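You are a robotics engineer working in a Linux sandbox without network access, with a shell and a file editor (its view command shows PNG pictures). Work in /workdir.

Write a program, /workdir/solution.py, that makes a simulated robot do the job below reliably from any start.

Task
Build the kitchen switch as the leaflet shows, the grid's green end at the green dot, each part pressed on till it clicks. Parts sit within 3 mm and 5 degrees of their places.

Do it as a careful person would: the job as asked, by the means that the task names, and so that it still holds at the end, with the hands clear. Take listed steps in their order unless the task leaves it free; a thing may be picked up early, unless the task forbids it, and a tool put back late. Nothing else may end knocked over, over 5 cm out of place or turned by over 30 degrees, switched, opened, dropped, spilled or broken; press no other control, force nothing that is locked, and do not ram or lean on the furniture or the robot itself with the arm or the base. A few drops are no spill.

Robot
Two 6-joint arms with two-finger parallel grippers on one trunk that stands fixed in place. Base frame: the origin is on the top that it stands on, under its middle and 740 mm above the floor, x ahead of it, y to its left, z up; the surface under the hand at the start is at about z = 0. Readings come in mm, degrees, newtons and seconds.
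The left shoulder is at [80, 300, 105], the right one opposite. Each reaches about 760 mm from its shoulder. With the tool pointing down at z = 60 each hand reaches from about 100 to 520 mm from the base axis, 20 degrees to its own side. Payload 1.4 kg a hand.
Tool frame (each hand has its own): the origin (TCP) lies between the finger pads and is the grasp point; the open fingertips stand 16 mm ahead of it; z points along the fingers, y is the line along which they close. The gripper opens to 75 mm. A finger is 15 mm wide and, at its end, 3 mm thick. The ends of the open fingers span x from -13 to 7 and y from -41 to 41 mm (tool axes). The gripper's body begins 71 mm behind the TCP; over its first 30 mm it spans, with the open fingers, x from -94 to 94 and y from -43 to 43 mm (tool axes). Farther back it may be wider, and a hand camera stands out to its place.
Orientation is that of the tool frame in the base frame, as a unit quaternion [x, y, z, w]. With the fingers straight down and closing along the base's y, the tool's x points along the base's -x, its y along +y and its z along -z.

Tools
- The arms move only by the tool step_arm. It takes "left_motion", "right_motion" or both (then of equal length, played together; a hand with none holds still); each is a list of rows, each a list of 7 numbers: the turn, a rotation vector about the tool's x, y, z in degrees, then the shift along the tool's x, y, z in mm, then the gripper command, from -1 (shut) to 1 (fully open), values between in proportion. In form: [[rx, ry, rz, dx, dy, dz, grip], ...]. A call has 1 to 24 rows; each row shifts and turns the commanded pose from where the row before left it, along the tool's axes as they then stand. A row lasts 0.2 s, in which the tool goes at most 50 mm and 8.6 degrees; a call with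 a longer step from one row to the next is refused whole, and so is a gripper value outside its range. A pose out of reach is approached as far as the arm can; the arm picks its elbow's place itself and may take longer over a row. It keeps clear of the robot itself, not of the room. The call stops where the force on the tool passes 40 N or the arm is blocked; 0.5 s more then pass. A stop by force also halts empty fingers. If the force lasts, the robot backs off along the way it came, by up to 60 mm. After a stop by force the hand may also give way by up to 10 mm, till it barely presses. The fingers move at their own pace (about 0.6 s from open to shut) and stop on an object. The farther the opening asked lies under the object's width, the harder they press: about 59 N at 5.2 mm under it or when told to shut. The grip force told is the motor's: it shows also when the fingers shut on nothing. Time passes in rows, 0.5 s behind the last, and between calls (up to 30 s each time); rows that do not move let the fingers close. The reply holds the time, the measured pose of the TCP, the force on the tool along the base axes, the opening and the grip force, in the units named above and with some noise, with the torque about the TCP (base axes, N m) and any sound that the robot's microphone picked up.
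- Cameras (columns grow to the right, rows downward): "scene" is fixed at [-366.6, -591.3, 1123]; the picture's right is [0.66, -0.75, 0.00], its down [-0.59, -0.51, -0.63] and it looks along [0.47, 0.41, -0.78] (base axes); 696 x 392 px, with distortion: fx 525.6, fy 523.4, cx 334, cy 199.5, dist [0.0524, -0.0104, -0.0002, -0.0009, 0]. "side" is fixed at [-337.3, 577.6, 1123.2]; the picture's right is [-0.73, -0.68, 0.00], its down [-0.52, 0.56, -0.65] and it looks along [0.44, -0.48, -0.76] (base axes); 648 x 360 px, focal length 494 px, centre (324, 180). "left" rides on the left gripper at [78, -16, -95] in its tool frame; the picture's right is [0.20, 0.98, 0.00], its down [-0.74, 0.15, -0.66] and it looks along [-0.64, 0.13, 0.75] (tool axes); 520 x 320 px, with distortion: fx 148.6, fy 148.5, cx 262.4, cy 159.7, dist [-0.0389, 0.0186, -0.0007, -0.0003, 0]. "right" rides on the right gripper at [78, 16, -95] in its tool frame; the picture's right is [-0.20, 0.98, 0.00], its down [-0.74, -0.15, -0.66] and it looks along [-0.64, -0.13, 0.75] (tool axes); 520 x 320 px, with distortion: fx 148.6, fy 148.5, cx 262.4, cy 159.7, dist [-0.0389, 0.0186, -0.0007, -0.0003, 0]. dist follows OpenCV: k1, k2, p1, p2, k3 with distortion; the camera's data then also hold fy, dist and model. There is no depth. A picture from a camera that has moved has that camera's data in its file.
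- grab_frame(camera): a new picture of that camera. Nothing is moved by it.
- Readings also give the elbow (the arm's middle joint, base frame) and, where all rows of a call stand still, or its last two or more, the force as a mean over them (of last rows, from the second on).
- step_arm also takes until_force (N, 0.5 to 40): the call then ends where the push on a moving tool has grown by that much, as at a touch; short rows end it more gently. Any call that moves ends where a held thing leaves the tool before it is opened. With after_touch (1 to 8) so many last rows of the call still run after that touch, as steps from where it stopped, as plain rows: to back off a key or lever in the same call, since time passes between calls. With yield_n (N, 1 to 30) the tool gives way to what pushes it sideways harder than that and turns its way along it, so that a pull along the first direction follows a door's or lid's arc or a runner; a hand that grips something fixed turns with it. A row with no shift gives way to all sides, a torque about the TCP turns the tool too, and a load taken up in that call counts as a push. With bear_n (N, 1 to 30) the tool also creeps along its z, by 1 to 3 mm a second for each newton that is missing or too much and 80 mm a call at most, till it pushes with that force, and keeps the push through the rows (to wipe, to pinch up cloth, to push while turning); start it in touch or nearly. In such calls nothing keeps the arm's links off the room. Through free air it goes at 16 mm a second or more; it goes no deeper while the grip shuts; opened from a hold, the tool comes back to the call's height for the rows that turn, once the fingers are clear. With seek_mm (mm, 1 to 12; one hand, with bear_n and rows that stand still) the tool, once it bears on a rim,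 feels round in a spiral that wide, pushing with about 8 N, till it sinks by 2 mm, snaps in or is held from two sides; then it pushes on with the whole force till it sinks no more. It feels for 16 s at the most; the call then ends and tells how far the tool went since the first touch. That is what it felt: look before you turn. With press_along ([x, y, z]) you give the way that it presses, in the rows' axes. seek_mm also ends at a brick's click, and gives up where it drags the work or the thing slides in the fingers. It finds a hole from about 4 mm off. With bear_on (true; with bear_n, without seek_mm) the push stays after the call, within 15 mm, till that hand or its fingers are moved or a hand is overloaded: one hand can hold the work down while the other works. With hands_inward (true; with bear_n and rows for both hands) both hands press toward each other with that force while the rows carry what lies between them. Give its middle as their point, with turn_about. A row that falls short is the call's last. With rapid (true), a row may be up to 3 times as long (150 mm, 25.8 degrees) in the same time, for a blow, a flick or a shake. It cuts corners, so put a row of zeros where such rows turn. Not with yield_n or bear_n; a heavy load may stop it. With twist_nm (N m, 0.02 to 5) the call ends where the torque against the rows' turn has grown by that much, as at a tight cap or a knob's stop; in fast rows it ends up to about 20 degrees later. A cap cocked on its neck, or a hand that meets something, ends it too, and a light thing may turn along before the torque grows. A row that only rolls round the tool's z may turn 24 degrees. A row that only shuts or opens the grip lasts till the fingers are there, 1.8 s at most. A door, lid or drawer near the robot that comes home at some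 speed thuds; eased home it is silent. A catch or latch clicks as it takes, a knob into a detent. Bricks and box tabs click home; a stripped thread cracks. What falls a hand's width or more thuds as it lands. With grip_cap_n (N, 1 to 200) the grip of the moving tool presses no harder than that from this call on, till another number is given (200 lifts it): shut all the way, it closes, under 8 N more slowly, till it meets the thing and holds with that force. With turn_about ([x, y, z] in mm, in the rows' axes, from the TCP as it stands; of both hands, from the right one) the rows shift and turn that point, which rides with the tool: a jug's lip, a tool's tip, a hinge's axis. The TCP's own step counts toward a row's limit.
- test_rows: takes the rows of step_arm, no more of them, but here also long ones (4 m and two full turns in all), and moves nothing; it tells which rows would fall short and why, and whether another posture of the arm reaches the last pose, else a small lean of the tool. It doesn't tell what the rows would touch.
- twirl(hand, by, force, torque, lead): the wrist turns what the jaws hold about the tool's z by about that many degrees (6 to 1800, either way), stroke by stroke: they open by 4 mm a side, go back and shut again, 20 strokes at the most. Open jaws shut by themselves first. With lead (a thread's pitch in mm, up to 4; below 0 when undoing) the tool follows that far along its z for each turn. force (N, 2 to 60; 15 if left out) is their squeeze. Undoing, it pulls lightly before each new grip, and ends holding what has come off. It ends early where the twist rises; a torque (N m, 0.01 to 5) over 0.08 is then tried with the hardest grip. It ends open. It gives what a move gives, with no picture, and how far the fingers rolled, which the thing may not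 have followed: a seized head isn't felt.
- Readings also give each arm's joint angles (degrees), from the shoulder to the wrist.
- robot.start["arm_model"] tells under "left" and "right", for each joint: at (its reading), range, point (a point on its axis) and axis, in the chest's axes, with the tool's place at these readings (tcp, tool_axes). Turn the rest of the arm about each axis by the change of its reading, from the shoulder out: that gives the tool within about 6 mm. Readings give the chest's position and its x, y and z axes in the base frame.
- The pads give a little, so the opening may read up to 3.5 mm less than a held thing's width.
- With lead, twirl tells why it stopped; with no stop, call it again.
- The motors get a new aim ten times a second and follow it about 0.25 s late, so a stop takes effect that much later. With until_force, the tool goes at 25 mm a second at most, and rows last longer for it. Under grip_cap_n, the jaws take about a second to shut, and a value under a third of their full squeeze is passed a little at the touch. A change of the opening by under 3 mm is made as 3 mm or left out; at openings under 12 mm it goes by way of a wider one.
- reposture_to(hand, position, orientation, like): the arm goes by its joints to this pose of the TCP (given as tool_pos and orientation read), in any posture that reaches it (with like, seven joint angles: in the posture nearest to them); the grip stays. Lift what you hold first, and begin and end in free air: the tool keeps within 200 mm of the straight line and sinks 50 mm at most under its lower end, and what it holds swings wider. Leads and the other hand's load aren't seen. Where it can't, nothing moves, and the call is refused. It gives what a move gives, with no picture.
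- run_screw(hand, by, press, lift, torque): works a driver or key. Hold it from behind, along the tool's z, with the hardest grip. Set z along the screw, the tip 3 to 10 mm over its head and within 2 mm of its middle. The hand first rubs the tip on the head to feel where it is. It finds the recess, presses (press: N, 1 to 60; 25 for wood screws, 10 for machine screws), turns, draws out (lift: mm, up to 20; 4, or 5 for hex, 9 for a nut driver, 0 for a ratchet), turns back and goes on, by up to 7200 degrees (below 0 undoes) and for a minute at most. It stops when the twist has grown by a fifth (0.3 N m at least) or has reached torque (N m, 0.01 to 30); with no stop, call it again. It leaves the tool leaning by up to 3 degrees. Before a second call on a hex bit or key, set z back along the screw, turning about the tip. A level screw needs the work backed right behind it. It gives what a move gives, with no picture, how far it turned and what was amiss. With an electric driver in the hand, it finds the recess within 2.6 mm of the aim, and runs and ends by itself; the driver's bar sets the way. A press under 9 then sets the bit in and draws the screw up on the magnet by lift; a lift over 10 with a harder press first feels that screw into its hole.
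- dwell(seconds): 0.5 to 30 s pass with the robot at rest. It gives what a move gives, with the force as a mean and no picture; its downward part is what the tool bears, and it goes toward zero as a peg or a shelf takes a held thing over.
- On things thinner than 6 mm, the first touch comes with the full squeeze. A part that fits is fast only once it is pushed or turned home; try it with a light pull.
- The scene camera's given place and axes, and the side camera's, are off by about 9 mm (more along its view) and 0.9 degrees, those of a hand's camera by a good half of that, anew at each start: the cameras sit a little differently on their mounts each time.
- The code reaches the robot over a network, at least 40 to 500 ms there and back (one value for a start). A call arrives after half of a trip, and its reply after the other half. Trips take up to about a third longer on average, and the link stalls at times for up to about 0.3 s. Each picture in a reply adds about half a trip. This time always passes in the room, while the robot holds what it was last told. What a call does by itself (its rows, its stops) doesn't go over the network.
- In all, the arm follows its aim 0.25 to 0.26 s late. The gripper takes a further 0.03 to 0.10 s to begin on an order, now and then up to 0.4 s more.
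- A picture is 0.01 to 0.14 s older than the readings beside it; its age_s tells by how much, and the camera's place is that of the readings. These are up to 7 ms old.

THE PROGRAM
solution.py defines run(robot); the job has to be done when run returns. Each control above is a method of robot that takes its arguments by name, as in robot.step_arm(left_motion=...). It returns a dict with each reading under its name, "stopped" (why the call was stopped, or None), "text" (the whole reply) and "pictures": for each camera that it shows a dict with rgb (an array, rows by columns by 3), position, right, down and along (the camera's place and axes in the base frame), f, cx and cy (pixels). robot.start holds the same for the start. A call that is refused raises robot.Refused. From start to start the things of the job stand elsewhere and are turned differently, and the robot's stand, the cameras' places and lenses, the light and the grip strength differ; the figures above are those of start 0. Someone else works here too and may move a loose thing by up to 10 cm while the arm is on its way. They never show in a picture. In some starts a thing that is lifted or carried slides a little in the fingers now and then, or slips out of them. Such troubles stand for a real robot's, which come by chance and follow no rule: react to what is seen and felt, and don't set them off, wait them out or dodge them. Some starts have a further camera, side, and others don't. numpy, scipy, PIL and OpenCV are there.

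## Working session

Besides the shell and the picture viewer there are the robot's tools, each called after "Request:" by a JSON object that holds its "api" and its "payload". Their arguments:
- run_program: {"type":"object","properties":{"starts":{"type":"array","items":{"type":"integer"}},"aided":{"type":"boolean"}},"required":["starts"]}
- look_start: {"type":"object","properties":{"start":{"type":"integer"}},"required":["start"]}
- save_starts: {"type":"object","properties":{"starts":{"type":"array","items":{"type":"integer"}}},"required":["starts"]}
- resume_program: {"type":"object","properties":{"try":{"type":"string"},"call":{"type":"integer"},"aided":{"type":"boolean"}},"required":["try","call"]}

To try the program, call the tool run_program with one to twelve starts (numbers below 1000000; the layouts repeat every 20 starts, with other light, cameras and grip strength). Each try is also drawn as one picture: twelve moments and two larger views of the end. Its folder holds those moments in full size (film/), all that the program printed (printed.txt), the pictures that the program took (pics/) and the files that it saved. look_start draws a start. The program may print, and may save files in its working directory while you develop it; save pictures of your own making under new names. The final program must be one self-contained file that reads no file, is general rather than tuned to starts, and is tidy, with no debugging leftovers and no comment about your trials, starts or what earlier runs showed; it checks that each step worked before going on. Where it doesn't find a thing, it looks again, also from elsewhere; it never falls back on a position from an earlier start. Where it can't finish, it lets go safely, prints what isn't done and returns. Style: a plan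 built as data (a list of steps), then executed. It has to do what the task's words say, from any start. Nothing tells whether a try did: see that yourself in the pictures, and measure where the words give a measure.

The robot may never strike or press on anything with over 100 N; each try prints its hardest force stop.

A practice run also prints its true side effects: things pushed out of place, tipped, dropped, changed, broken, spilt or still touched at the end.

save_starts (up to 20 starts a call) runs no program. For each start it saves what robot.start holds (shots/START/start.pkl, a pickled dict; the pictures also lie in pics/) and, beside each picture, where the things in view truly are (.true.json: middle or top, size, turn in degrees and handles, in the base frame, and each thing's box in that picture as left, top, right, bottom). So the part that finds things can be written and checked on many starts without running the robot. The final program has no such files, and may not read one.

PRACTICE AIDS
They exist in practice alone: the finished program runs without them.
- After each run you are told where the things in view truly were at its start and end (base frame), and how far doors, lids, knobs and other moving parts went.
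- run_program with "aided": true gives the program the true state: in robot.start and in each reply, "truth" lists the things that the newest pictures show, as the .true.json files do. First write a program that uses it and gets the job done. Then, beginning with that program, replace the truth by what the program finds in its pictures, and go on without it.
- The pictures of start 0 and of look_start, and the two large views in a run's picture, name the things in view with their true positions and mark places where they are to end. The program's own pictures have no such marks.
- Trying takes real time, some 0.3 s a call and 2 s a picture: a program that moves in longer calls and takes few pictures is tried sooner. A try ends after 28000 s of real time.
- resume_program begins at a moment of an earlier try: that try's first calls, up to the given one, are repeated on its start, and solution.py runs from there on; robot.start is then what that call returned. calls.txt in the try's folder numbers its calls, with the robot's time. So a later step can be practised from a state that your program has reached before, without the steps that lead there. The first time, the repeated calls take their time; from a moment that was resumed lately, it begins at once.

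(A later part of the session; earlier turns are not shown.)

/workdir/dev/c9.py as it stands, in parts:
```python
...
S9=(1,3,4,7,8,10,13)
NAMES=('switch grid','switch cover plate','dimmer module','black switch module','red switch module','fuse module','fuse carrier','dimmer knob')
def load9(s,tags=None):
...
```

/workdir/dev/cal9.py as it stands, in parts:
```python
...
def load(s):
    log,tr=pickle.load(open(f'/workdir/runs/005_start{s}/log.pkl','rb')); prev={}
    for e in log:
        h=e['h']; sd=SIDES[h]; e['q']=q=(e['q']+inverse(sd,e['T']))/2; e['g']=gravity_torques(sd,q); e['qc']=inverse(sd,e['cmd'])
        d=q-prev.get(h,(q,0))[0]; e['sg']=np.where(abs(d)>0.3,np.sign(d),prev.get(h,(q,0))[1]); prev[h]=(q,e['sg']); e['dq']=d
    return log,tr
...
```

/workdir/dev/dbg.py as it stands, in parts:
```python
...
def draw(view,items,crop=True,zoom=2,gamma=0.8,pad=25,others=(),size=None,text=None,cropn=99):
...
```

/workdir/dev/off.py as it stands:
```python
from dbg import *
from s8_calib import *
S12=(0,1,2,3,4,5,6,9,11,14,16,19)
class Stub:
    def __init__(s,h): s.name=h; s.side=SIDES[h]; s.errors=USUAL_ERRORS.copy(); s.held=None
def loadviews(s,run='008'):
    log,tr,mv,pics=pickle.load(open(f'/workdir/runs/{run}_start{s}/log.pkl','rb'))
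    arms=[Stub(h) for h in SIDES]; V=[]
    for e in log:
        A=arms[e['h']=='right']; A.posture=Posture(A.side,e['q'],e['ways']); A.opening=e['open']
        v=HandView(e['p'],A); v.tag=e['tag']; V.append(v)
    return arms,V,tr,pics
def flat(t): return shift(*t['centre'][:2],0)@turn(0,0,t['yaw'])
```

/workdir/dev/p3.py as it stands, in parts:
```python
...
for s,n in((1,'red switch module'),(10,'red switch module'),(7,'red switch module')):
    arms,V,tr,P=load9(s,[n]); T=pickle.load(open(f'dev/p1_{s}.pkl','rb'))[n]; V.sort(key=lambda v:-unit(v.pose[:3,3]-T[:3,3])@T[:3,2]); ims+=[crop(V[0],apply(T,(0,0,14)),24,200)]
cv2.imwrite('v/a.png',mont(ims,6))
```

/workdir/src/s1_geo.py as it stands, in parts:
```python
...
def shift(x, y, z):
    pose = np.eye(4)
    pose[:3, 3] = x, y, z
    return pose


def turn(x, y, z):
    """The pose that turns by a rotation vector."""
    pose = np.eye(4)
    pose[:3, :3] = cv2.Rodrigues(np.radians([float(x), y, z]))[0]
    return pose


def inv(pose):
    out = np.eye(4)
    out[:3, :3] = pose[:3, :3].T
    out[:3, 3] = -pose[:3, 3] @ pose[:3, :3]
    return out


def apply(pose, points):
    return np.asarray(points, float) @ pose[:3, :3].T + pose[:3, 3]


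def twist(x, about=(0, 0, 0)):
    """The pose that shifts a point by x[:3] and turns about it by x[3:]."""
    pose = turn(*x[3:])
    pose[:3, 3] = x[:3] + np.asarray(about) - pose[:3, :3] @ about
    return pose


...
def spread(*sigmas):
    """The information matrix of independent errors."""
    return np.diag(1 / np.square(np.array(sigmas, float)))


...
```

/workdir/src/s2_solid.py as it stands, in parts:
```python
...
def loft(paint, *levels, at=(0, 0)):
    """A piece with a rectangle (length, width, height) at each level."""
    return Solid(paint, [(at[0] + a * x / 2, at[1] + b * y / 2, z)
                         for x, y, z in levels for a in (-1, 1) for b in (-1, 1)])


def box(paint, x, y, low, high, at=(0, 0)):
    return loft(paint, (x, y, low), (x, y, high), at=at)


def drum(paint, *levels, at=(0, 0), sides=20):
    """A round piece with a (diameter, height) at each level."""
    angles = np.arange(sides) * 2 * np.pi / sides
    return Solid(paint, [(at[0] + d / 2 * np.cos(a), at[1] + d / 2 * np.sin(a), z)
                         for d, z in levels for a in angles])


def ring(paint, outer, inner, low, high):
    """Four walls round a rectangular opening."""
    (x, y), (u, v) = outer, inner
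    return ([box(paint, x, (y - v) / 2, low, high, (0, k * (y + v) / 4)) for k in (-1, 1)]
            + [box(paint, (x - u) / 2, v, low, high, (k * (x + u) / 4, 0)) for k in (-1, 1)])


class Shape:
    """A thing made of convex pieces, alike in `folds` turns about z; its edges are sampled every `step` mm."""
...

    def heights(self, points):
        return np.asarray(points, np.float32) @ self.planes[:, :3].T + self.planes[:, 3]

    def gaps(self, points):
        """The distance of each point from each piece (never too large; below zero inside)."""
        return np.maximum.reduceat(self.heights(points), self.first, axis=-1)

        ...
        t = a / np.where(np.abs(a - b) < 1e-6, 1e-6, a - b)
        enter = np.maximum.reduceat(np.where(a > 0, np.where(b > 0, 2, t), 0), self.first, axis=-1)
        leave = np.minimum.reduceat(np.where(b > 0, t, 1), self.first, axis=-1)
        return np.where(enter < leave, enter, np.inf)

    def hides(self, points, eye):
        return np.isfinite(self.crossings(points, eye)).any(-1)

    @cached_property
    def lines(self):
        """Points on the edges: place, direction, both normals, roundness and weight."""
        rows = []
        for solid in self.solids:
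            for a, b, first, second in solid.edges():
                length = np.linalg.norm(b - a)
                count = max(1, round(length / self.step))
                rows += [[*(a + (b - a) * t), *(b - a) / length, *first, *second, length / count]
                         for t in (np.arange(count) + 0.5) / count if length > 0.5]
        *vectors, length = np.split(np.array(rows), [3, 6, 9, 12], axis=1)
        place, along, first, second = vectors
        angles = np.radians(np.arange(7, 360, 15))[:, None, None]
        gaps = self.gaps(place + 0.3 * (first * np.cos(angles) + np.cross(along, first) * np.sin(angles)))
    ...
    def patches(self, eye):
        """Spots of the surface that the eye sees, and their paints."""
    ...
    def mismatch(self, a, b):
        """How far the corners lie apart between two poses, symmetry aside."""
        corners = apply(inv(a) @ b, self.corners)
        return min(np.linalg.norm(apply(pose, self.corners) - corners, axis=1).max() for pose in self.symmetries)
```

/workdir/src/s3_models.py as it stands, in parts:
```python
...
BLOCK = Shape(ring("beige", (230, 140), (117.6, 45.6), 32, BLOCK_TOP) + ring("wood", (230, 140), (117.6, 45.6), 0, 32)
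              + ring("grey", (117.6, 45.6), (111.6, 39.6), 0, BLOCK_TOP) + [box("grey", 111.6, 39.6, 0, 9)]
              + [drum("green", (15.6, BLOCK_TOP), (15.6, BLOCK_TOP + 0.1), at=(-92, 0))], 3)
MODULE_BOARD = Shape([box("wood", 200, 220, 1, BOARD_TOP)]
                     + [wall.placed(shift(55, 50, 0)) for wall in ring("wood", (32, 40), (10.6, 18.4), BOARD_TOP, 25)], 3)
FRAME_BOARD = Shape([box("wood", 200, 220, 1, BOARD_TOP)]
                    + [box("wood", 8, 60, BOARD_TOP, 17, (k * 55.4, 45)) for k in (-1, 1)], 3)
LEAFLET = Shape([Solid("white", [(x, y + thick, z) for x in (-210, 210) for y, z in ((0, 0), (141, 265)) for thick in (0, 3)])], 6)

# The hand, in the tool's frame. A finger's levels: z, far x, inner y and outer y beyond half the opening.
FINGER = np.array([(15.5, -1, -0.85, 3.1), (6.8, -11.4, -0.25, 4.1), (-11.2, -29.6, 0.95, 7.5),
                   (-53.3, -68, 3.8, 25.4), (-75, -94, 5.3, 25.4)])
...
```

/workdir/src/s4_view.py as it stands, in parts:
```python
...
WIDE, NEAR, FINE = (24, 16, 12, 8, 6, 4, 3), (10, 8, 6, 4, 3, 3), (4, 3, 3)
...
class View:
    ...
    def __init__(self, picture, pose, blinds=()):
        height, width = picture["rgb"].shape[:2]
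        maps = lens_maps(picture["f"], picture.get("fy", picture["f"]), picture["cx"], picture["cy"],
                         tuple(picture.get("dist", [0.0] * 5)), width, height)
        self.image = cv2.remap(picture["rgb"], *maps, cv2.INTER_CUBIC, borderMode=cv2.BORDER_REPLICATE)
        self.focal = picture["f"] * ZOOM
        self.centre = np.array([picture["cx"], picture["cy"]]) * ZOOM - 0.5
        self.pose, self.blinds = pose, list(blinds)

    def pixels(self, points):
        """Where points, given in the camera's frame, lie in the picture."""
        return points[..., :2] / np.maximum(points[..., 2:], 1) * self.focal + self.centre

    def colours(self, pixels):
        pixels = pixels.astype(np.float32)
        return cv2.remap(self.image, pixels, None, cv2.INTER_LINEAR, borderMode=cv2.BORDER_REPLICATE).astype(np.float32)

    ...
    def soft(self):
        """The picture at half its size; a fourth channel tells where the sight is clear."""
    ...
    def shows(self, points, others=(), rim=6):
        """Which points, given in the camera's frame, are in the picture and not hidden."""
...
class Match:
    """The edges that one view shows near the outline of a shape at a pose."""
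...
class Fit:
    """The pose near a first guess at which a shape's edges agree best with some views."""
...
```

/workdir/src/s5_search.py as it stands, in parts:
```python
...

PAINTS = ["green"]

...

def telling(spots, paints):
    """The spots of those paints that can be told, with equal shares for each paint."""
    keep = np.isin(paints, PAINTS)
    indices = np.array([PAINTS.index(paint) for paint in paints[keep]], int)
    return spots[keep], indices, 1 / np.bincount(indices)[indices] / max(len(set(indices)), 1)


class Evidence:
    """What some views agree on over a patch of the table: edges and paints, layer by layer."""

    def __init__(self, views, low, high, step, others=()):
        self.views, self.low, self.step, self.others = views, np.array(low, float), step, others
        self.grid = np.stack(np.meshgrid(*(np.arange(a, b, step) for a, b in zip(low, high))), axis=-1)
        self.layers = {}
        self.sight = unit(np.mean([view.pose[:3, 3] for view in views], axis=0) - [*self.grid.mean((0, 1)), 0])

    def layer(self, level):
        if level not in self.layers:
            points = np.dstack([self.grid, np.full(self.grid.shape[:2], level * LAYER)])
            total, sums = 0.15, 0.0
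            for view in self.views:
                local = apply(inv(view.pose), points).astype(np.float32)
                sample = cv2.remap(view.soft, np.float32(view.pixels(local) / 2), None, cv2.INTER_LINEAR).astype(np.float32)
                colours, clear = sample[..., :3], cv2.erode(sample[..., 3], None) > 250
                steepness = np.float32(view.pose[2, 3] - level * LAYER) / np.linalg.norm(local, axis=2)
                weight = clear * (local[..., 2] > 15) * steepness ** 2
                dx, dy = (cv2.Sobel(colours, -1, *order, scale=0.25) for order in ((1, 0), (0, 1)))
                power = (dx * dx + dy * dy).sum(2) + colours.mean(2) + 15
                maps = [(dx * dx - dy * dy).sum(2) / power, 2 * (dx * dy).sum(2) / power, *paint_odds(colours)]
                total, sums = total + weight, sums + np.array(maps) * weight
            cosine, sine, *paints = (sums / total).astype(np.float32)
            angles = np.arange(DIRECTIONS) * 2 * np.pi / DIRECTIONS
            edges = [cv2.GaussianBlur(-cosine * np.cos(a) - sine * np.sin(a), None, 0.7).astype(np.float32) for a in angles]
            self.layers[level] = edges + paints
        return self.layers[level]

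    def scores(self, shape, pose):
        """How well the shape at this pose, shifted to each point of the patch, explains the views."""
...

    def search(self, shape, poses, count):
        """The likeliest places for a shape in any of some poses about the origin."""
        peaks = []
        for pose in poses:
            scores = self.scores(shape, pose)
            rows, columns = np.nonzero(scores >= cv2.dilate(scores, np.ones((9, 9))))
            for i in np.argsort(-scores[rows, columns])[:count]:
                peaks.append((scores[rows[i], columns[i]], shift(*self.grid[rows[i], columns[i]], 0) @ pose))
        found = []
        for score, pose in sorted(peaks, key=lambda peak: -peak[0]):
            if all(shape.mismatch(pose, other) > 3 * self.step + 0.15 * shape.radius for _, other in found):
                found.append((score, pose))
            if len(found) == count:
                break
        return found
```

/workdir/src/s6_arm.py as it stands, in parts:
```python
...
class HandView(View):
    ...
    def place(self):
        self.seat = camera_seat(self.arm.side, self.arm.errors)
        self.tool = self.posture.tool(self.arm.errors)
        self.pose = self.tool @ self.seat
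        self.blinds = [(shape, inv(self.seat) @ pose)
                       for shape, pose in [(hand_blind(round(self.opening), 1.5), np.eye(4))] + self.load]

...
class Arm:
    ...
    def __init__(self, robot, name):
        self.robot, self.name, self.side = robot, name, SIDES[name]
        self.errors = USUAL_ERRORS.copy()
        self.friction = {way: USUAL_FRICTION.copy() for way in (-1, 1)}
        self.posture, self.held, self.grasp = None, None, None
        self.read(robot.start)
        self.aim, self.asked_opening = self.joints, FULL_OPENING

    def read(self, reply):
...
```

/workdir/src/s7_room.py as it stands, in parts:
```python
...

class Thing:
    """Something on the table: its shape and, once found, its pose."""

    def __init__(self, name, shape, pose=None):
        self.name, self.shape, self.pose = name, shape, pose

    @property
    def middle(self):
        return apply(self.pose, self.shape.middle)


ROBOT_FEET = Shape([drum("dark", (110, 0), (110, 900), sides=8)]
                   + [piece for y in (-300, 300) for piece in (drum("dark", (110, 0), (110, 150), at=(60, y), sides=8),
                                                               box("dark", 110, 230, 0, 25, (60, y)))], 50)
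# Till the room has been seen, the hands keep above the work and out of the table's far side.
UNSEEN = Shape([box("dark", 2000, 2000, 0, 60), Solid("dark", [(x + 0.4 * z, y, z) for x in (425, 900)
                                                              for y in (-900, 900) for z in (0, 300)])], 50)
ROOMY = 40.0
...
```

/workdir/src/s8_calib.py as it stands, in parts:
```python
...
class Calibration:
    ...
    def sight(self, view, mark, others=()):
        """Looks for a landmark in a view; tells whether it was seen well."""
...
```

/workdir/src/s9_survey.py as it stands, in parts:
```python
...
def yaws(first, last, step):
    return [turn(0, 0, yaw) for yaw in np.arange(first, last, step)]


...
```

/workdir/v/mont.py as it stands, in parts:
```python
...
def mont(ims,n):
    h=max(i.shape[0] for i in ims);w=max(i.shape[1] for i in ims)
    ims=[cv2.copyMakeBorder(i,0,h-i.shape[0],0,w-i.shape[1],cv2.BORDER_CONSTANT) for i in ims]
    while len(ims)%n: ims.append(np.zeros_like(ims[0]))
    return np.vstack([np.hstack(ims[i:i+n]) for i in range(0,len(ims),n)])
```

View /workdir/v/a.png

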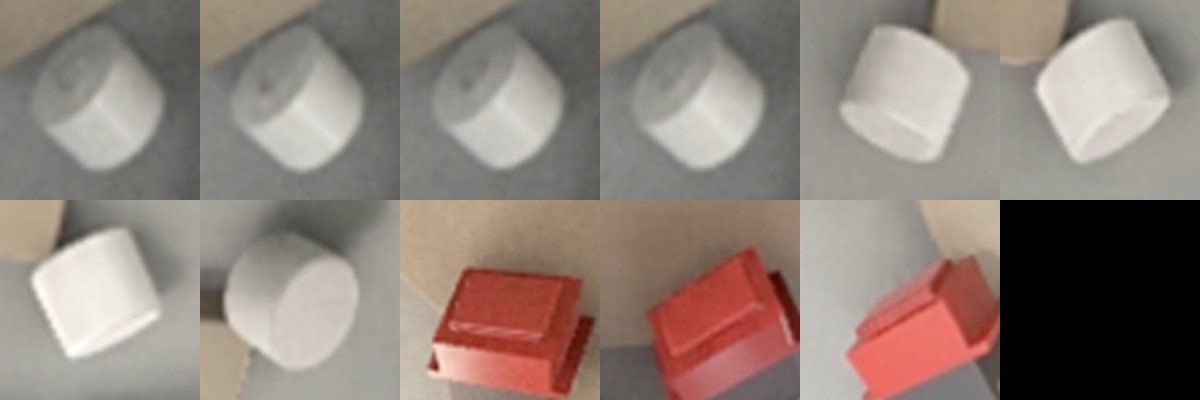

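```bash
cd /workdir; python3 - <<'E'
s=open('src/s3_models.py').read()
s=s.replace('''
# The hand, in''','''

def module(paint, top):
    """A module, its origin under its flange."""
    return Shape([loft("dark", (16.8, 23.8, -23.85), (21.1, 28.1, -18.9), (21.1, 28.1, 0)), box(paint, 22.8, 37.5, 0, 2.3)] + top, 1.5, 2)


HEAD, HEAD_TOP, PITCH = (22.8, 29.7), 13.3, 24.5
WINDOWS = (3 * PITCH + 21.6, 28.5)
DIMMER = module("white", [box("white", *HEAD, 2.3, HEAD_TOP), drum("metal", (5.8, HEAD_TOP), (5.8, 21.2), (2.6, 24), sides=18)])
BLACK_SWITCH, RED_SWITCH = (module(paint, [box(paint, *HEAD, 2.3, HEAD_TOP), box(paint, 15.8, 23.8, HEAD_TOP, 15.8)])
                            for paint in ("dark", "red"))
FUSE_MODULE = module("blue", ring("blue", HEAD, (10.2, 18.4), 2.3, HEAD_TOP))
CARRIER = Shape([box("yellow", 14.4, 23.7, 0, 8.2), loft("yellow", (5.8, 14.3, -14.8), (9.7, 18.2, -11.8), (9.7, 18.2, 0))], 1.2, 2)
KNOB = Shape([drum("white", (21.1, 0), (21.1, 15.6), sides=24)], 1.5, 24)
GRID = Shape(ring("grey", (127, 48.1), WINDOWS, 0, 8) + ring("grey", (111, 39), WINDOWS, -5, 0)
             + [box("grey", PITCH - 21.6, WINDOWS[1], -3.5, 8, (k * PITCH, 0)) for k in (-1, 0, 1)]
             + [box("green", 12.8, 40, 8, 8.1, (-57, 0))], 2.5)
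COVER = Shape(ring("white", (146.2, 58.4), (97.5, 30.7), 11.6, 13.6) + ring("white", (146.2, 58.4), (140, 52), 0, 11.6), 2.5, 2)

# The hand, in''',1)
s=s.replace("((0, 0), (141, 265))","((0, 0), (143, 264))")
open('src/s3_models.py','w').write(s)
E
cat >> dev/c9.py <<'E'
SH=dict(zip(NAMES,(GRID,COVER,DIMMER,BLACK_SWITCH,RED_SWITCH,FUSE_MODULE,CARRIER,KNOB)))
E
cat > dev/p4.py <<'E'
from c9 import *
D={}; 
for s in S9:
    arms,V,tr,P=load9(s,['board']); X=pickle.load(open(f'dev/p1_{s}.pkl','rb'))
    for A,B,bs in zip(arms,P[1:3],(FRAME_BOARD,MODULE_BOARD)):
      ws=[]
      for v in [v for v in V if v.arm is A]:
        def sample(sh,T):
            L=inv(v.pose)@T; sp,pa=sh.patches(inv(L)[:3,3]); c=apply(L,sp); k=v.shows(c); return (v.colours(v.pixels(c[k])[None])[0],pa[k]) if k.any() else (np.zeros((0,3)),pa[k])
        w=np.median(sample(bs,B)[0],0); m=v.soft[v.soft[...,3]>250][:,:3]; ws.append(np.r_[w,np.median(m,0)])
        items=[(n,SH[n],X[n]) for n in (NAMES[:2] if A.side>0 else NAMES[2:])]+[('block',BLOCK,P[0])]
        for n,sh,T in items:
            c,pa=sample(sh,T)
            for p in set(pa):
                if (pa==p).sum()>6: D.setdefault(p+('' if p not in('white','grey') else n[-4:]),[]).append(np.log((np.median(c[pa==p],0)+8)/(w+8)))
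      ws=np.array(ws); print(s,A.name,ws.mean(0).round(),ws.std(0).round())
for k,v in D.items():
    v=np.array(v); f=np.column_stack([v.mean(1),v[:,0]-v[:,1],v[:,2]-v[:,1]]); print('%-10s %3d'%(k,len(v)),*np.percentile(f,[5,50,95],axis=0).T)
E
python3 dev/p4.py
```

```text
1 left [100.  85.  67. 111. 100.  87.] [ 5.  5.  5. 15. 16. 16.]
1 right [164. 135. 102. 148. 133. 112.] [5. 4. 4. 8. 8. 7.]
3 left [137. 127. 107. 128. 130. 118.] [7. 7. 5. 5. 6. 6.]
3 right [134. 118.  96. 132. 127. 112.] [17. 15. 12. 10. 11. 13.]
4 left [107. 102.  85. 101. 105.  97.] [14. 13. 11.  9.  9.  9.]
4 right [103.  91.  69. 126. 123. 108.] [25. 23. 18.  7.  7.  9.]
7 left [144. 129. 105. 138. 133. 119.] [ 9.  8.  6. 12. 12. 12.]
7 right [156. 137. 112. 153. 146. 133.] [15. 13.  9. 15. 15. 17.]
8 left [162. 142. 111. 154. 146. 123.] [14. 13. 10. 13. 12. 11.]
8 right [149. 138. 110. 142. 144. 127.] [ 9. 10.  9. 10. 12. 10.]
10 left [119. 102.  83. 112. 104.  95.] [18. 16. 15. 17. 16. 16.]
10 right [115.  94.  78. 105.  94.  86.] [6. 5. 5. 8. 7. 6.]
13 left [110. 102.  85. 109. 111. 101.] [9. 8. 6. 8. 7. 6.]
13 right [115. 103.  85. 118. 118. 109.] [16. 15. 12.  6.  7.  8.]
green       59 [-0.66 -0.18  0.41] [-0.87 -0.66 -0.34] [-0.38 -0.28 -0.02]
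greygrid    59 [-0.47 -0.23  0.04] [-0.14 -0.11 -0.07] [0.09 0.16 0.19]
whitelate   60 [0.07 0.42 0.68] [-0.11 -0.09 -0.07] [0.12 0.16 0.19]
beige       75 [-0.34  0.05  0.36] [-0.08 -0.06 -0.02] [0.04 0.08 0.11]
wood        73 [-1.27 -0.75 -0.44] [-0.03  0.01  0.06] [-0.12 -0.04  0.01]
greylock    51 [-0.83 -0.58 -0.07] [-0.16 -0.13 -0.08] [0.08 0.16 0.19]
metal       36 [-0.32  0.05  0.28] [-0.13 -0.1  -0.05] [0.07 0.12 0.17]
whitedule   52 [-0.12  0.31  0.59] [-0.12 -0.09 -0.05] [0.06 0.13 0.18]
dark       196 [-1.07 -0.6  -0.11] [-0.13 -0.08  0.05] [0.01 0.15 0.21]
red         51 [-0.95 -0.47 -0.07] [0.49 0.78 0.92] [-0.    0.06  0.12]
yellow      52 [-0.41 -0.11  0.22] [-0.    0.06  0.1 ] [-0.89 -0.7  -0.34]
whiteknob   44 [-0.26  0.37  0.55] [-0.13 -0.1  -0.05] [0.06 0.14 0.18]
blue        48 [-0.82 -0.26  0.03] [-0.53 -0.41 -0.23] [0.37 0.49 0.58]
```

```bash
cd /workdir; python3 - <<'E'
s=open('src/s5_search.py').read()
a=s.index('PAINTS = '); b=s.index('def telling')
s=s[:a]+'''# Tints as log(red / green), log(blue / green), counted from those of the boards' wood.
NEUTRAL = np.array([-0.1, 0.16], np.float32)
TINTS = {"green": (-0.66, -0.28), "red": (0.78, 0.06), "yellow": (0.06, -0.7), "blue": (-0.41, 0.49)}
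PAINTS = [*TINTS, "dark", "grey", "white"]


def ramp(x, low, high):
    return np.clip((x - low) / (high - low), 0, 1)


def paint_odds(colours, wood):
    """How much some colours look like each of the paints."""
    r, g, b = np.moveaxis(np.log((colours + 8) / np.float32(wood + 8)), -1, 0)
    light, u, v = (r + g + b) / 3, r - g - NEUTRAL[0], b - g - NEUTRAL[1]
    odds = []
    for x, y in np.float32(list(TINTS.values())) - NEUTRAL:
        along, across = (u * x + v * y) / (x * x + y * y), np.abs(v * x - u * y) / (x * x + y * y)
        odds.append(ramp(along - across, 0.2, 0.5))
    plain = ramp(np.hypot(u, v), 0.2, 0.08)
    return odds + [plain * ramp(light, -0.1, -0.45), plain * ramp(light, 0.25, -0.05), plain * ramp(light, 0.0, 0.3)]


'''+s[b:]
s=s.replace("paint_odds(colours)]","paint_odds(colours, view.wood)]")
s=s.replace('''class Evidence:''','''def seen_colours(view, shape, pose, others=()):
    """The colours that a view has where it should show a shape, and the shape's spots and paints there."""
    local = inv(view.pose) @ pose
    spots, paints = shape.patches(inv(local)[:3, 3])
    points = apply(local, spots)
    seen = view.shows(points, others)
    return view.colours(view.pixels(points)[None])[0][seen], spots[seen], paints[seen]


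def paint_score(views, shape, pose, others=()):
    """How well the views show a shape's paints where they belong."""
    odds = {}
    for view in views:
        colours, _, paints = seen_colours(view, shape, pose, others)
        for paint, values in zip(PAINTS, paint_odds(colours, view.wood)):
            odds.setdefault(paint, []).extend(values[paints == paint])
    return np.mean([np.mean(values) for values in odds.values() if values] or [0.0])


class Evidence:''')
s=s.replace('''    def __init__(self, views, low, high, step, others=()):
        self.views, self.low, self.step, self.others = views, np.array(low, float), step, others
''','''    def __init__(self, views, low, high, step):
        self.views, self.step = views, step
''')
s=s.replace('''    def search(self, shape, poses, count):
        """The likeliest places for a shape in any of some poses about the origin."""''','''    def search(self, shape, poses, count, free=lambda pose: True):
        """The likeliest free places for a shape in any of some poses about the origin."""''')
s=s.replace("for _, other in found):","for _, other in found) and free(pose):")
s=s.replace("np.argsort(-scores[rows, columns])[:count]:","np.argsort(-scores[rows, columns])[:6]:")
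open('src/s5_search.py','w').write(s)
s=open('src/s4_view.py').read()
s=s.replace('''        self.pose, self.blinds = pose, list(blinds)
''','''        self.pose, self.blinds = pose, list(blinds)
        self.wood = np.median(picture["rgb"][::8, ::8], axis=(0, 1)) * (1.03, 0.95, 0.85)
''')
open('src/s4_view.py','w').write(s)
s=open('src/s6_arm.py').read()
s=s.replace('''        self.pose = self.tool @ self.seat
''','''        self.pose = self.tool @ self.seat
        self.wood = self.wood if self.arm.wood is None else self.arm.wood
''').replace("self.posture, self.held, self.grasp = None, None, None","self.posture, self.held, self.grasp, self.wood = None, None, None, None")
open('src/s6_arm.py','w').write(s)
s=open('dev/off.py').read().replace("s.held=None","s.held=s.wood=None"); open('dev/off.py','w').write(s)
E
cat > src/s10_parts.py <<'E'
from s9_survey import *  # DEV


# ---------------------------------------------------------------------------------- parts

RESTING = spread(5, 5, 5, 14, 14, 14)


def resting(shape, attitude, support):
    """The pose in which a shape with this attitude has its middle over the origin and touches the support."""
    x, y, _ = apply(attitude, shape.middle)
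    return shift(-x, -y, support - apply(attitude, shape.corners)[:, 2].min()) @ attitude


def overlap(shape, pose, other_shape, other_pose):
    """How deep the edges of a shape lie in another."""
    return -other_shape.gaps(apply(inv(other_pose) @ pose, shape.lines[0][::4])).min()


def best_views(views, shape, pose, count, others=()):
    """The views that show most of a shape."""
    return sorted(views, key=lambda view: -Match(view, shape, pose, 3, others).weight.sum())[:count]


def search_poses(part, supports):
    step = 15 if part.shape.radius < 40 else 6
    poses = []
    for attitude, support in itertools.product(part.attitudes, supports):
        folds = len(part.shape.symmetries) if abs(attitude[2, 2]) > 0.999 else 1
        poses += [yaw @ resting(part.shape, attitude, support) for yaw in yaws(0, 360 / folds, step)]
    return poses


def refine(shape, guess, views, others=(), tries=4):
    """The best fit of a resting thing from a guess and from guesses that lean a little."""
    leans = np.random.default_rng(1).normal(size=(tries, 6)) * (1.5, 1.5, 1.5, 9, 9, 6)
    fits = [Fit(shape, guess @ twist(x, shape.middle), views, RESTING, NEAR[:-1], others, guess) for x in [np.zeros(6), *leans]]
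    return max(fits, key=lambda fit: fit.score)


def search_part(part, evidence, supports, others):
    """The merit and the pose of what looks most like a part."""
    def free(pose):
        return all(overlap(part.shape, pose, *other) < 6 for other in others)

    found = []
    for score, pose in evidence.search(part.shape, search_poses(part, supports), 5, free):
        views = best_views(evidence.views, part.shape, pose, 5, others)
        fit = refine(part.shape, pose, views, others, 0)
        found.append((fit.score + 0.5 * paint_score(views, part.shape, fit.pose, others), fit.pose, views, score, fit.score))
    found.sort(key=lambda entry: -entry[0])
    return found
E
cat > dev/q1.py <<'E'
from c9 import *
from s10_parts import *
ATT={'switch grid':[turn(0,0,0)],'switch cover plate':[turn(0,0,0)],'fuse carrier':[turn(0,77,0)],'dimmer knob':[turn(0,0,0),turn(0,90,0)]}
for s in map(int,sys.argv[1:]):
    arms,V,tr,P=load9(s,['board']); X=pickle.load(open(f'dev/p1_{s}.pkl','rb')); print(s,end=' ')
    for A,B,bs in zip(arms,P[1:3],(FRAME_BOARD,MODULE_BOARD)):
        t0=time.process_time(); W=[v for v in V if v.arm is A]; A.wood=np.median(np.vstack([seen_colours(v,bs,B)[0] for v in W]),0)
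        for v in W: v.place()
        E=Evidence(W,B[:2,3]-220,B[:2,3]+220,2); others=[(BLOCK,P[0])]
        for n in (NAMES[:2] if A.side>0 else [NAMES[i] for i in (4,5,6,2,3,7)]):
            p=Thing(n,SH[n]); p.attitudes=ATT.get(n,[turn(0,87,0),turn(0,0,0)])
            F=search_part(p,E,(1,9),others); e=[SH[n].mismatch(f[1],X[n]) for f in F]; others.append((SH[n],F[0][1]))
            bad=[f[0] for f,x in zip(F,e) if x>15]
            print('|%s %.2f(%.2f,%.2f) e%.0f bad%.2f'%(n.replace('switch ','')[:6],F[0][0],F[0][3],F[0][4],e[0],max(bad or [0])),end=' ')
        print('t%.0f'%(time.process_time()-t0),end=' ')
    print()
E
dev/par dev/q1.py 1 3 4 7 8 10 13
```

```text
1 |grid 0.72(0.83,0.32) e2 bad0.46 |cover  0.98(1.11,0.52) e2 bad0.45 t7 |red mo 0.78(0.66,0.45) e3 bad0.74 |fuse m 1.03(0.50,0.66) e3 bad0.70 |fuse c 0.97(0.79,0.51) e2 bad0.66 |dimmer 0.91(0.66,0.62) e1 bad0.76 |black  0.85(0.65,0.53) e3 bad0.64 |dimmer 1.24(1.06,0.80) e2 bad0.70 t8 
3 |grid 1.06(0.61,0.59) e1 bad0.74 |cover  0.83(1.03,0.52) e2 bad0.57 t6 |red mo 0.86(0.80,0.44) e3 bad0.56 |fuse m 0.77(0.62,0.37) e1 bad0.65 |fuse c 0.84(0.79,0.37) e0 bad0.64 |dimmer 0.66(0.62,0.37) e3 bad0.63 |black  0.76(0.73,0.38) e3 bad0.60 |dimmer 0.92(0.89,0.58) e2 bad0.52 t7 
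4 |grid 1.04(0.86,0.58) e0 bad0.74 |cover  0.96(0.98,0.64) e1 bad0.37 t6 |red mo 0.90(0.48,0.52) e2 bad0.78 |fuse m 0.81(0.65,0.44) e3 bad0.80 |fuse c 0.92(0.78,0.43) e1 bad0.65 |dimmer 0.97(0.68,0.60) e3 bad0.47 |black  0.74(0.61,0.39) e3 bad0.62 |dimmer 0.84(0.92,0.52) e2 bad0.60 t8 
7 |grid 1.03(0.84,0.61) e1 bad0.80 |cover  1.14(1.14,0.71) e1 bad0.46 t6 |red mo 0.91(0.50,0.57) e7 bad0.78 |fuse m 1.07(0.79,0.64) e1 bad0.66 |fuse c 0.95(0.79,0.47) e2 bad0.65 |dimmer 0.81(0.63,0.55) e3 bad0.77 |black  0.95(0.68,0.59) e2 bad0.59 |dimmer 0.78(0.68,0.39) e163 bad0.78 t8 
8 |grid 0.92(0.76,0.45) e1 bad0.67 |cover  1.12(1.06,0.70) e1 bad0.43 t6 |red mo 0.94(0.77,0.57) e3 bad0.79 |fuse m 0.96(0.69,0.59) e2 bad0.83 |fuse c 0.84(0.60,0.39) e8 bad0.69 |dimmer 0.99(0.47,0.62) e4 bad0.73 |black  0.97(0.69,0.56) e4 bad0.76 |dimmer 1.18(1.02,0.79) e2 bad0.71 t8 
10 |grid 0.85(0.73,0.52) e1 bad0.62 |cover  1.11(0.68,0.66) e1 bad0.46 t6 |red mo 1.01(0.79,0.57) e3 bad0.74 |fuse m 0.95(0.71,0.54) e2 bad0.78 |fuse c 0.90(0.80,0.45) e1 bad0.69 |dimmer 0.74(0.53,0.53) e238 bad0.74 |black  0.91(0.54,0.58) e2 bad0.68 |dimmer 1.04(0.95,0.70) e1 bad0.62 t8 
13 |grid 1.04(0.90,0.57) e1 bad0.70 |cover  1.04(0.68,0.63) e3 bad0.65 t6 |red mo 0.88(0.73,0.46) e4 bad0.70 |fuse m 0.85(0.57,0.43) e3 bad0.71 |fuse c 0.98(0.84,0.49) e1 bad0.69 |dimmer 0.92(0.65,0.53) e2 bad0.68 |black  0.78(0.64,0.43) e2 bad0.67 |dimmer 0.67(0.55,0.20) e150 bad0.67 t8 
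```

```bash
cd /workdir; cat > dev/q2.py <<'E'
from c9 import *
from s10_parts import *
ATT={'switch grid':[turn(0,0,0)],'switch cover plate':[turn(0,0,0)],'fuse carrier':[turn(0,77,0)],'dimmer knob':[turn(0,0,0),turn(0,90,0)]}
ims=[]
for s,n in ((7,'dimmer knob'),(13,'dimmer knob'),(10,'dimmer module'),(3,'dimmer module')):
    arms,V,tr,P=load9(s,['board']); X=pickle.load(open(f'dev/p1_{s}.pkl','rb')); A=arms[1]; B=P[2]
    W=[v for v in V if v.arm is A]; A.wood=np.median(np.vstack([seen_colours(v,MODULE_BOARD,B)[0] for v in W]),0)
    for v in W: v.place()
    E=Evidence(W,B[:2,3]-220,B[:2,3]+220,2); others=[(BLOCK,P[0])]+[(SH[k],X[k]) for k in NAMES[2:] if k!=n]
    p=Thing(n,SH[n]); p.attitudes=ATT.get(n,[turn(0,87,0),turn(0,0,0)])
    F=search_part(p,E,(1,9),others); w=best_views(W,SH[n],X[n],5); f=refine(SH[n],X[n],w)
    for m,T,w,sc,fs in F[:4]+[(0,f.pose,w,0,f.score)]:
        ims.append(draw(w[0],[(SH[n],T)],size=220,pad=25,gamma=.7,text='f%.2f p%.2f z%.0f e%.0f'%(fs,paint_score(w,SH[n],T),apply(T,SH[n].corners)[:,2].min(),SH[n].mismatch(T,X[n]))))
cv2.imwrite('v/a.png',mont(ims,5))
E
python3 dev/q2.py
```

```text
(no output)
```

View /workdir/v/a.png

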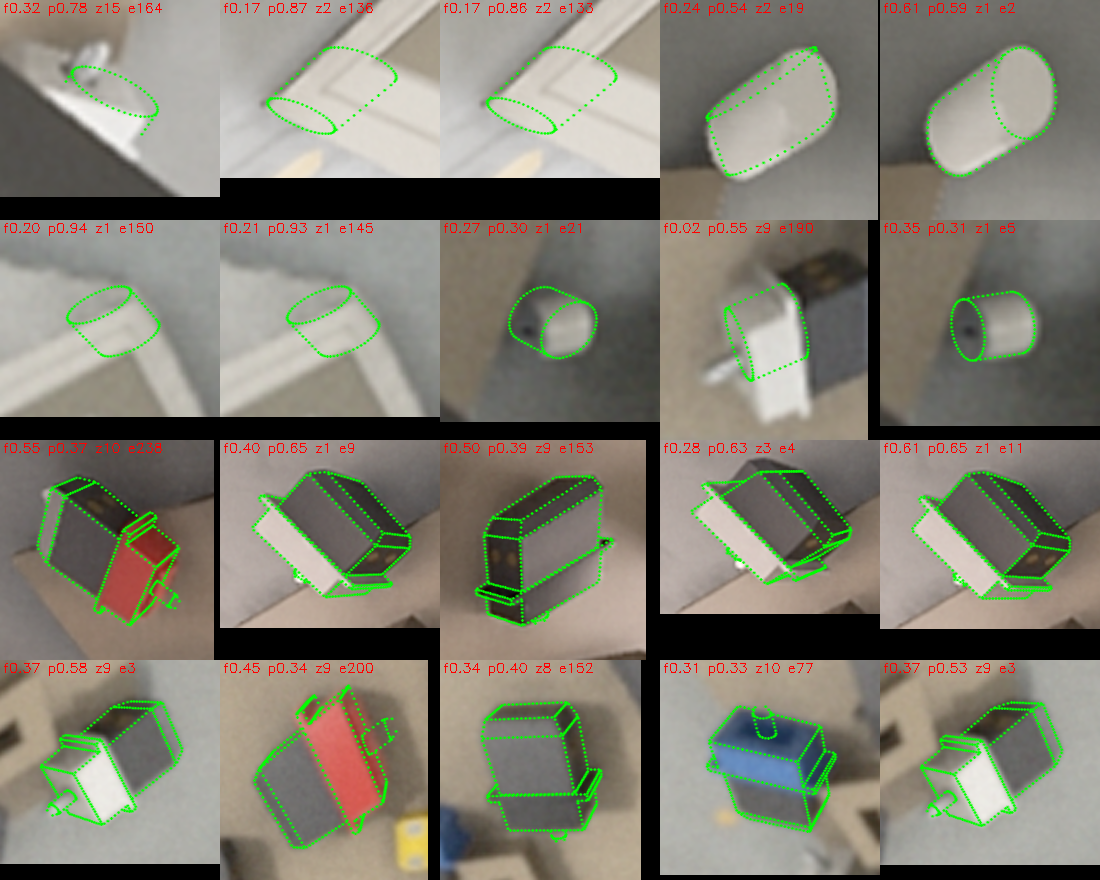

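```bash
cd /workdir
python3 - <<'E'
s=open('src/s5_search.py').read()
s=s.replace("plain * ramp(light, 0.0, 0.3)]","plain * ramp(light, -0.15, 0.25)]")
s=s.replace("    return np.mean([np.mean(values) for values in odds.values() if values] or [0.0])\n","    return min((np.mean(values) for values in odds.values() if len(values) > 5), default=0.5)\n")
s=s.replace('''"""How well the views show a shape's paints where they belong."""''','''"""How well the views show the least of a shape's paints where it belongs."""''')
s=s.replace("    return view.colours(view.pixels(points)[None])[0][seen]","    return view.colours(view.pixels(points)[None])[0][seen]")
open('src/s5_search.py','w').write(s)
s=open('src/s2_solid.py').read()
s=s.replace('''    def heights(self''','''    @cached_property
    def core(self):
        """Points well inside the pieces."""
        return np.vstack([(solid.corners * k + solid.corners.mean(0) * (1 - k))[:24] for solid in self.solids for k in (0.3, 0.7)])

    def heights(self''')
open('src/s2_solid.py','w').write(s)
s=open('src/s7_room.py').read()
a=s.index('class Thing'); b=s.index('ROBOT_FEET')
s=s[:a]+'''class Thing:
    """Something on the table: its shape, the attitudes in which it rests and, while known, its pose."""

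    def __init__(self, name, shape, pose=None, tilts=(0,)):
        self.name, self.shape, self.pose = name, shape, pose
        self.attitudes = [turn(0, -tilt, 0) for tilt in tilts]
        self.last_seen = None

    @property
    def middle(self):
        return apply(self.pose, self.shape.middle)

    def lose(self):
        self.last_seen, self.pose = self.middle, None


'''+s[b:]
open('src/s7_room.py','w').write(s)
E
cat > src/s10_parts.py <<'E'
from s9_survey import *  # DEV


# ---------------------------------------------------------------------------------- parts

RESTING = spread(5, 5, 5, 14, 14, 14)
LEAST_MERIT = 0.17


def resting(shape, attitude, support):
    """The pose in which a shape with this attitude has its middle over the origin and touches the support."""
    x, y, _ = apply(attitude, shape.middle)
    return shift(-x, -y, support - apply(attitude, shape.corners)[:, 2].min()) @ attitude


def collide(shape, pose, other_shape, other_pose):
    return (other_shape.gaps(apply(inv(other_pose) @ pose, shape.core)).min(-1) < 0).mean() > 0.2


def best_views(views, shape, pose, count, others=()):
    """The views that show most of a shape."""
    return sorted(views, key=lambda view: -Match(view, shape, pose, 3, others).weight.sum())[:count]


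def search_poses(thing, supports):
    step = 15 if thing.shape.radius < 40 else 6
    poses = []
    for attitude, support in itertools.product(thing.attitudes, supports):
        folds = len(thing.shape.symmetries) if abs(attitude[2, 2]) > 0.999 else 1
        poses += [yaw @ resting(thing.shape, attitude, support) for yaw in yaws(0, 360 / folds, step)]
    return poses


class Sight:
    """A thing's best fit from a guess and from some guesses that lean, and its merit by edges and paints."""

    def __init__(self, thing, guess, views, others=(), tries=0):
        shape, self.thing, self.views = thing.shape, thing, views
        leans = np.random.default_rng(1).normal(size=(tries, 6)) * (1.5, 1.5, 1.5, *[min(250 / shape.radius, 18)] * 3)
        fit = max((Fit(shape, guess @ twist(x, shape.middle), views, RESTING, NEAR[:-1], others, guess)
                   for x in [np.zeros(6), *leans]), key=lambda fit: fit.score)
        self.pose, self.information = fit.pose, fit.information
        lowest = apply(fit.pose, shape.corners)[:, 2].min()
        self.merit = fit.score * (0.2 + 0.8 * paint_score(views, shape, fit.pose, others)) * (lowest > -5)


def recognise(things, evidence, supports, others):
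    """Gives their poses to those of some things that the evidence shows, the surest first."""
    def free(thing, pose):
        return not any(collide(thing.shape, pose, *other) for other in others)

    others, sights = list(others), []
    for thing in things:
        found = evidence.search(thing.shape, search_poses(thing, supports), 5, lambda pose: free(thing, pose))
        sights += [Sight(thing, pose, best_views(evidence.views, thing.shape, pose, 5, others), others) for _, pose in found]
    while sights:
        thing = max(sights, key=lambda sight: sight.merit).thing
        rivals = sorted((sight for sight in sights if sight.thing is thing), key=lambda sight: -sight.merit)[:3]
        best = max((Sight(thing, rival.pose, rival.views, others, 4) for rival in rivals if rival.merit >= rivals[0].merit / 3),
                   key=lambda sight: sight.merit * free(thing, sight.pose))
        thing.merit = best.merit  # DEV
        if best.merit > LEAST_MERIT:
            thing.pose = best.pose
            others.append((thing.shape, thing.pose))
        sights = [sight for sight in sights if sight.thing is not thing and free(sight.thing, sight.pose)]
E
cat > dev/q1.py <<'E'
from c9 import *
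from s10_parts import *
TI={'switch grid':(0,),'switch cover plate':(0,),'fuse carrier':(77,),'dimmer knob':(0,35,90)}
for s in map(int,sys.argv[1:]):
    arms,V,tr,P=load9(s,['board']); X=pickle.load(open(f'dev/p1_{s}.pkl','rb')); print(s,end=' ')
    for A,B,bs in zip(arms,P[1:3],(FRAME_BOARD,MODULE_BOARD)):
        t0=time.process_time(); W=[v for v in V if v.arm is A]; A.wood=np.median(np.vstack([seen_colours(v,bs,B)[0] for v in W]),0)
        for v in W: v.place()
        E=Evidence(W,B[:2,3]-220,B[:2,3]+220,2); others=[(BLOCK,P[0]),(LEAFLET,P[3])]
        T=[Thing(n,SH[n],None,TI.get(n,(87,0))) for n in (NAMES[:2] if A.side>0 else NAMES[2:])]
        recognise(T,E,(1,9),others)
        for t in T: print('|%s %.2f e%.0f'%(t.name.replace('switch ','')[:6],t.merit,t.shape.mismatch(t.pose,X[t.name]) if t.pose is not None else -1),end=' ')
        U=[Thing(t.name,t.shape,None,TI.get(t.name,(87,0))) for t in T]; t1=time.process_time()
        recognise(U,E,(1,9),others+[(t.shape,t.pose) for t in T if t.pose is not None]); print('FALSE',np.array([getattr(u,'merit',0) for u in U]),'t%.0f'%(t1-t0),end=' ')
    print()
E
dev/par dev/q1.py 1 3 4 7 8 10 13
```

```text
1 |grid 0.23 e2 |cover  0.49 e2 FALSE [0.02 0.31] t8 |dimmer 0.40 e1 |black  0.38 e3 |red mo 0.23 e3 |fuse m 0.43 e3 |fuse c 0.48 e2 |dimmer 0.75 e1 FALSE [0.07 0.06 0.07 0.07 0.51 0.1 ] t12 
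3 |grid 0.55 e1 |cover  0.40 e2 FALSE [0.14 0.37] t8 |dimmer 0.23 e3 |black  0.31 e3 |red mo 0.33 e3 |fuse m 0.28 e1 |fuse c 0.35 e1 |dimmer 0.49 e1 FALSE [0.05 0.1  0.08 0.02 0.   0.35] t13 
4 |grid 0.53 e1 |cover  0.52 e1 FALSE [0.04 0.07] t8 |dimmer 0.47 e3 |black  0.30 e3 |red mo 0.34 e2 |fuse m 0.32 e3 |fuse c 0.43 e1 |dimmer 0.41 e3 FALSE [0.04 0.   0.02 0.03 0.43 0.23] t13 
7 |grid 0.52 e1 |cover  0.66 e1 FALSE [0.04 0.66] t7 |dimmer 0.28 e3 |black  0.45 e2 |red mo 0.33 e7 |fuse m 0.54 e1 |fuse c 0.46 e2 |dimmer 0.48 e2 FALSE [0.03 0.04 0.03 0.04 0.45 0.09] t15 
8 |grid 0.42 e1 |cover  0.64 e1 FALSE [0.48 0.04] t7 |dimmer 0.48 e4 |black  0.47 e4 |red mo 0.37 e3 |fuse m 0.41 e2 |fuse c 0.36 e8 |dimmer 0.72 e2 FALSE [0.05 0.08 0.02 0.   0.07 0.73] t12 
10 |grid 0.35 e1 |cover  0.62 e1 FALSE [0.33 0.04] t8 |dimmer 0.45 e11 |black  0.42 e2 |red mo 0.46 e3 |fuse m 0.41 e2 |fuse c 0.42 e1 |dimmer 0.55 e1 FALSE [0.1  0.07 0.04 0.02 0.42 0.2 ] t13 
13 |grid 0.52 e1 |cover  0.56 e3 FALSE [0.   0.19] t8 |dimmer 0.45 e2 |black  0.33 e2 |red mo 0.36 e4 |fuse m 0.34 e3 |fuse c 0.48 e1 |dimmer 0.17 e16 FALSE [0.04 0.08 0.02 0.07 0.15 0.21] t12 
```

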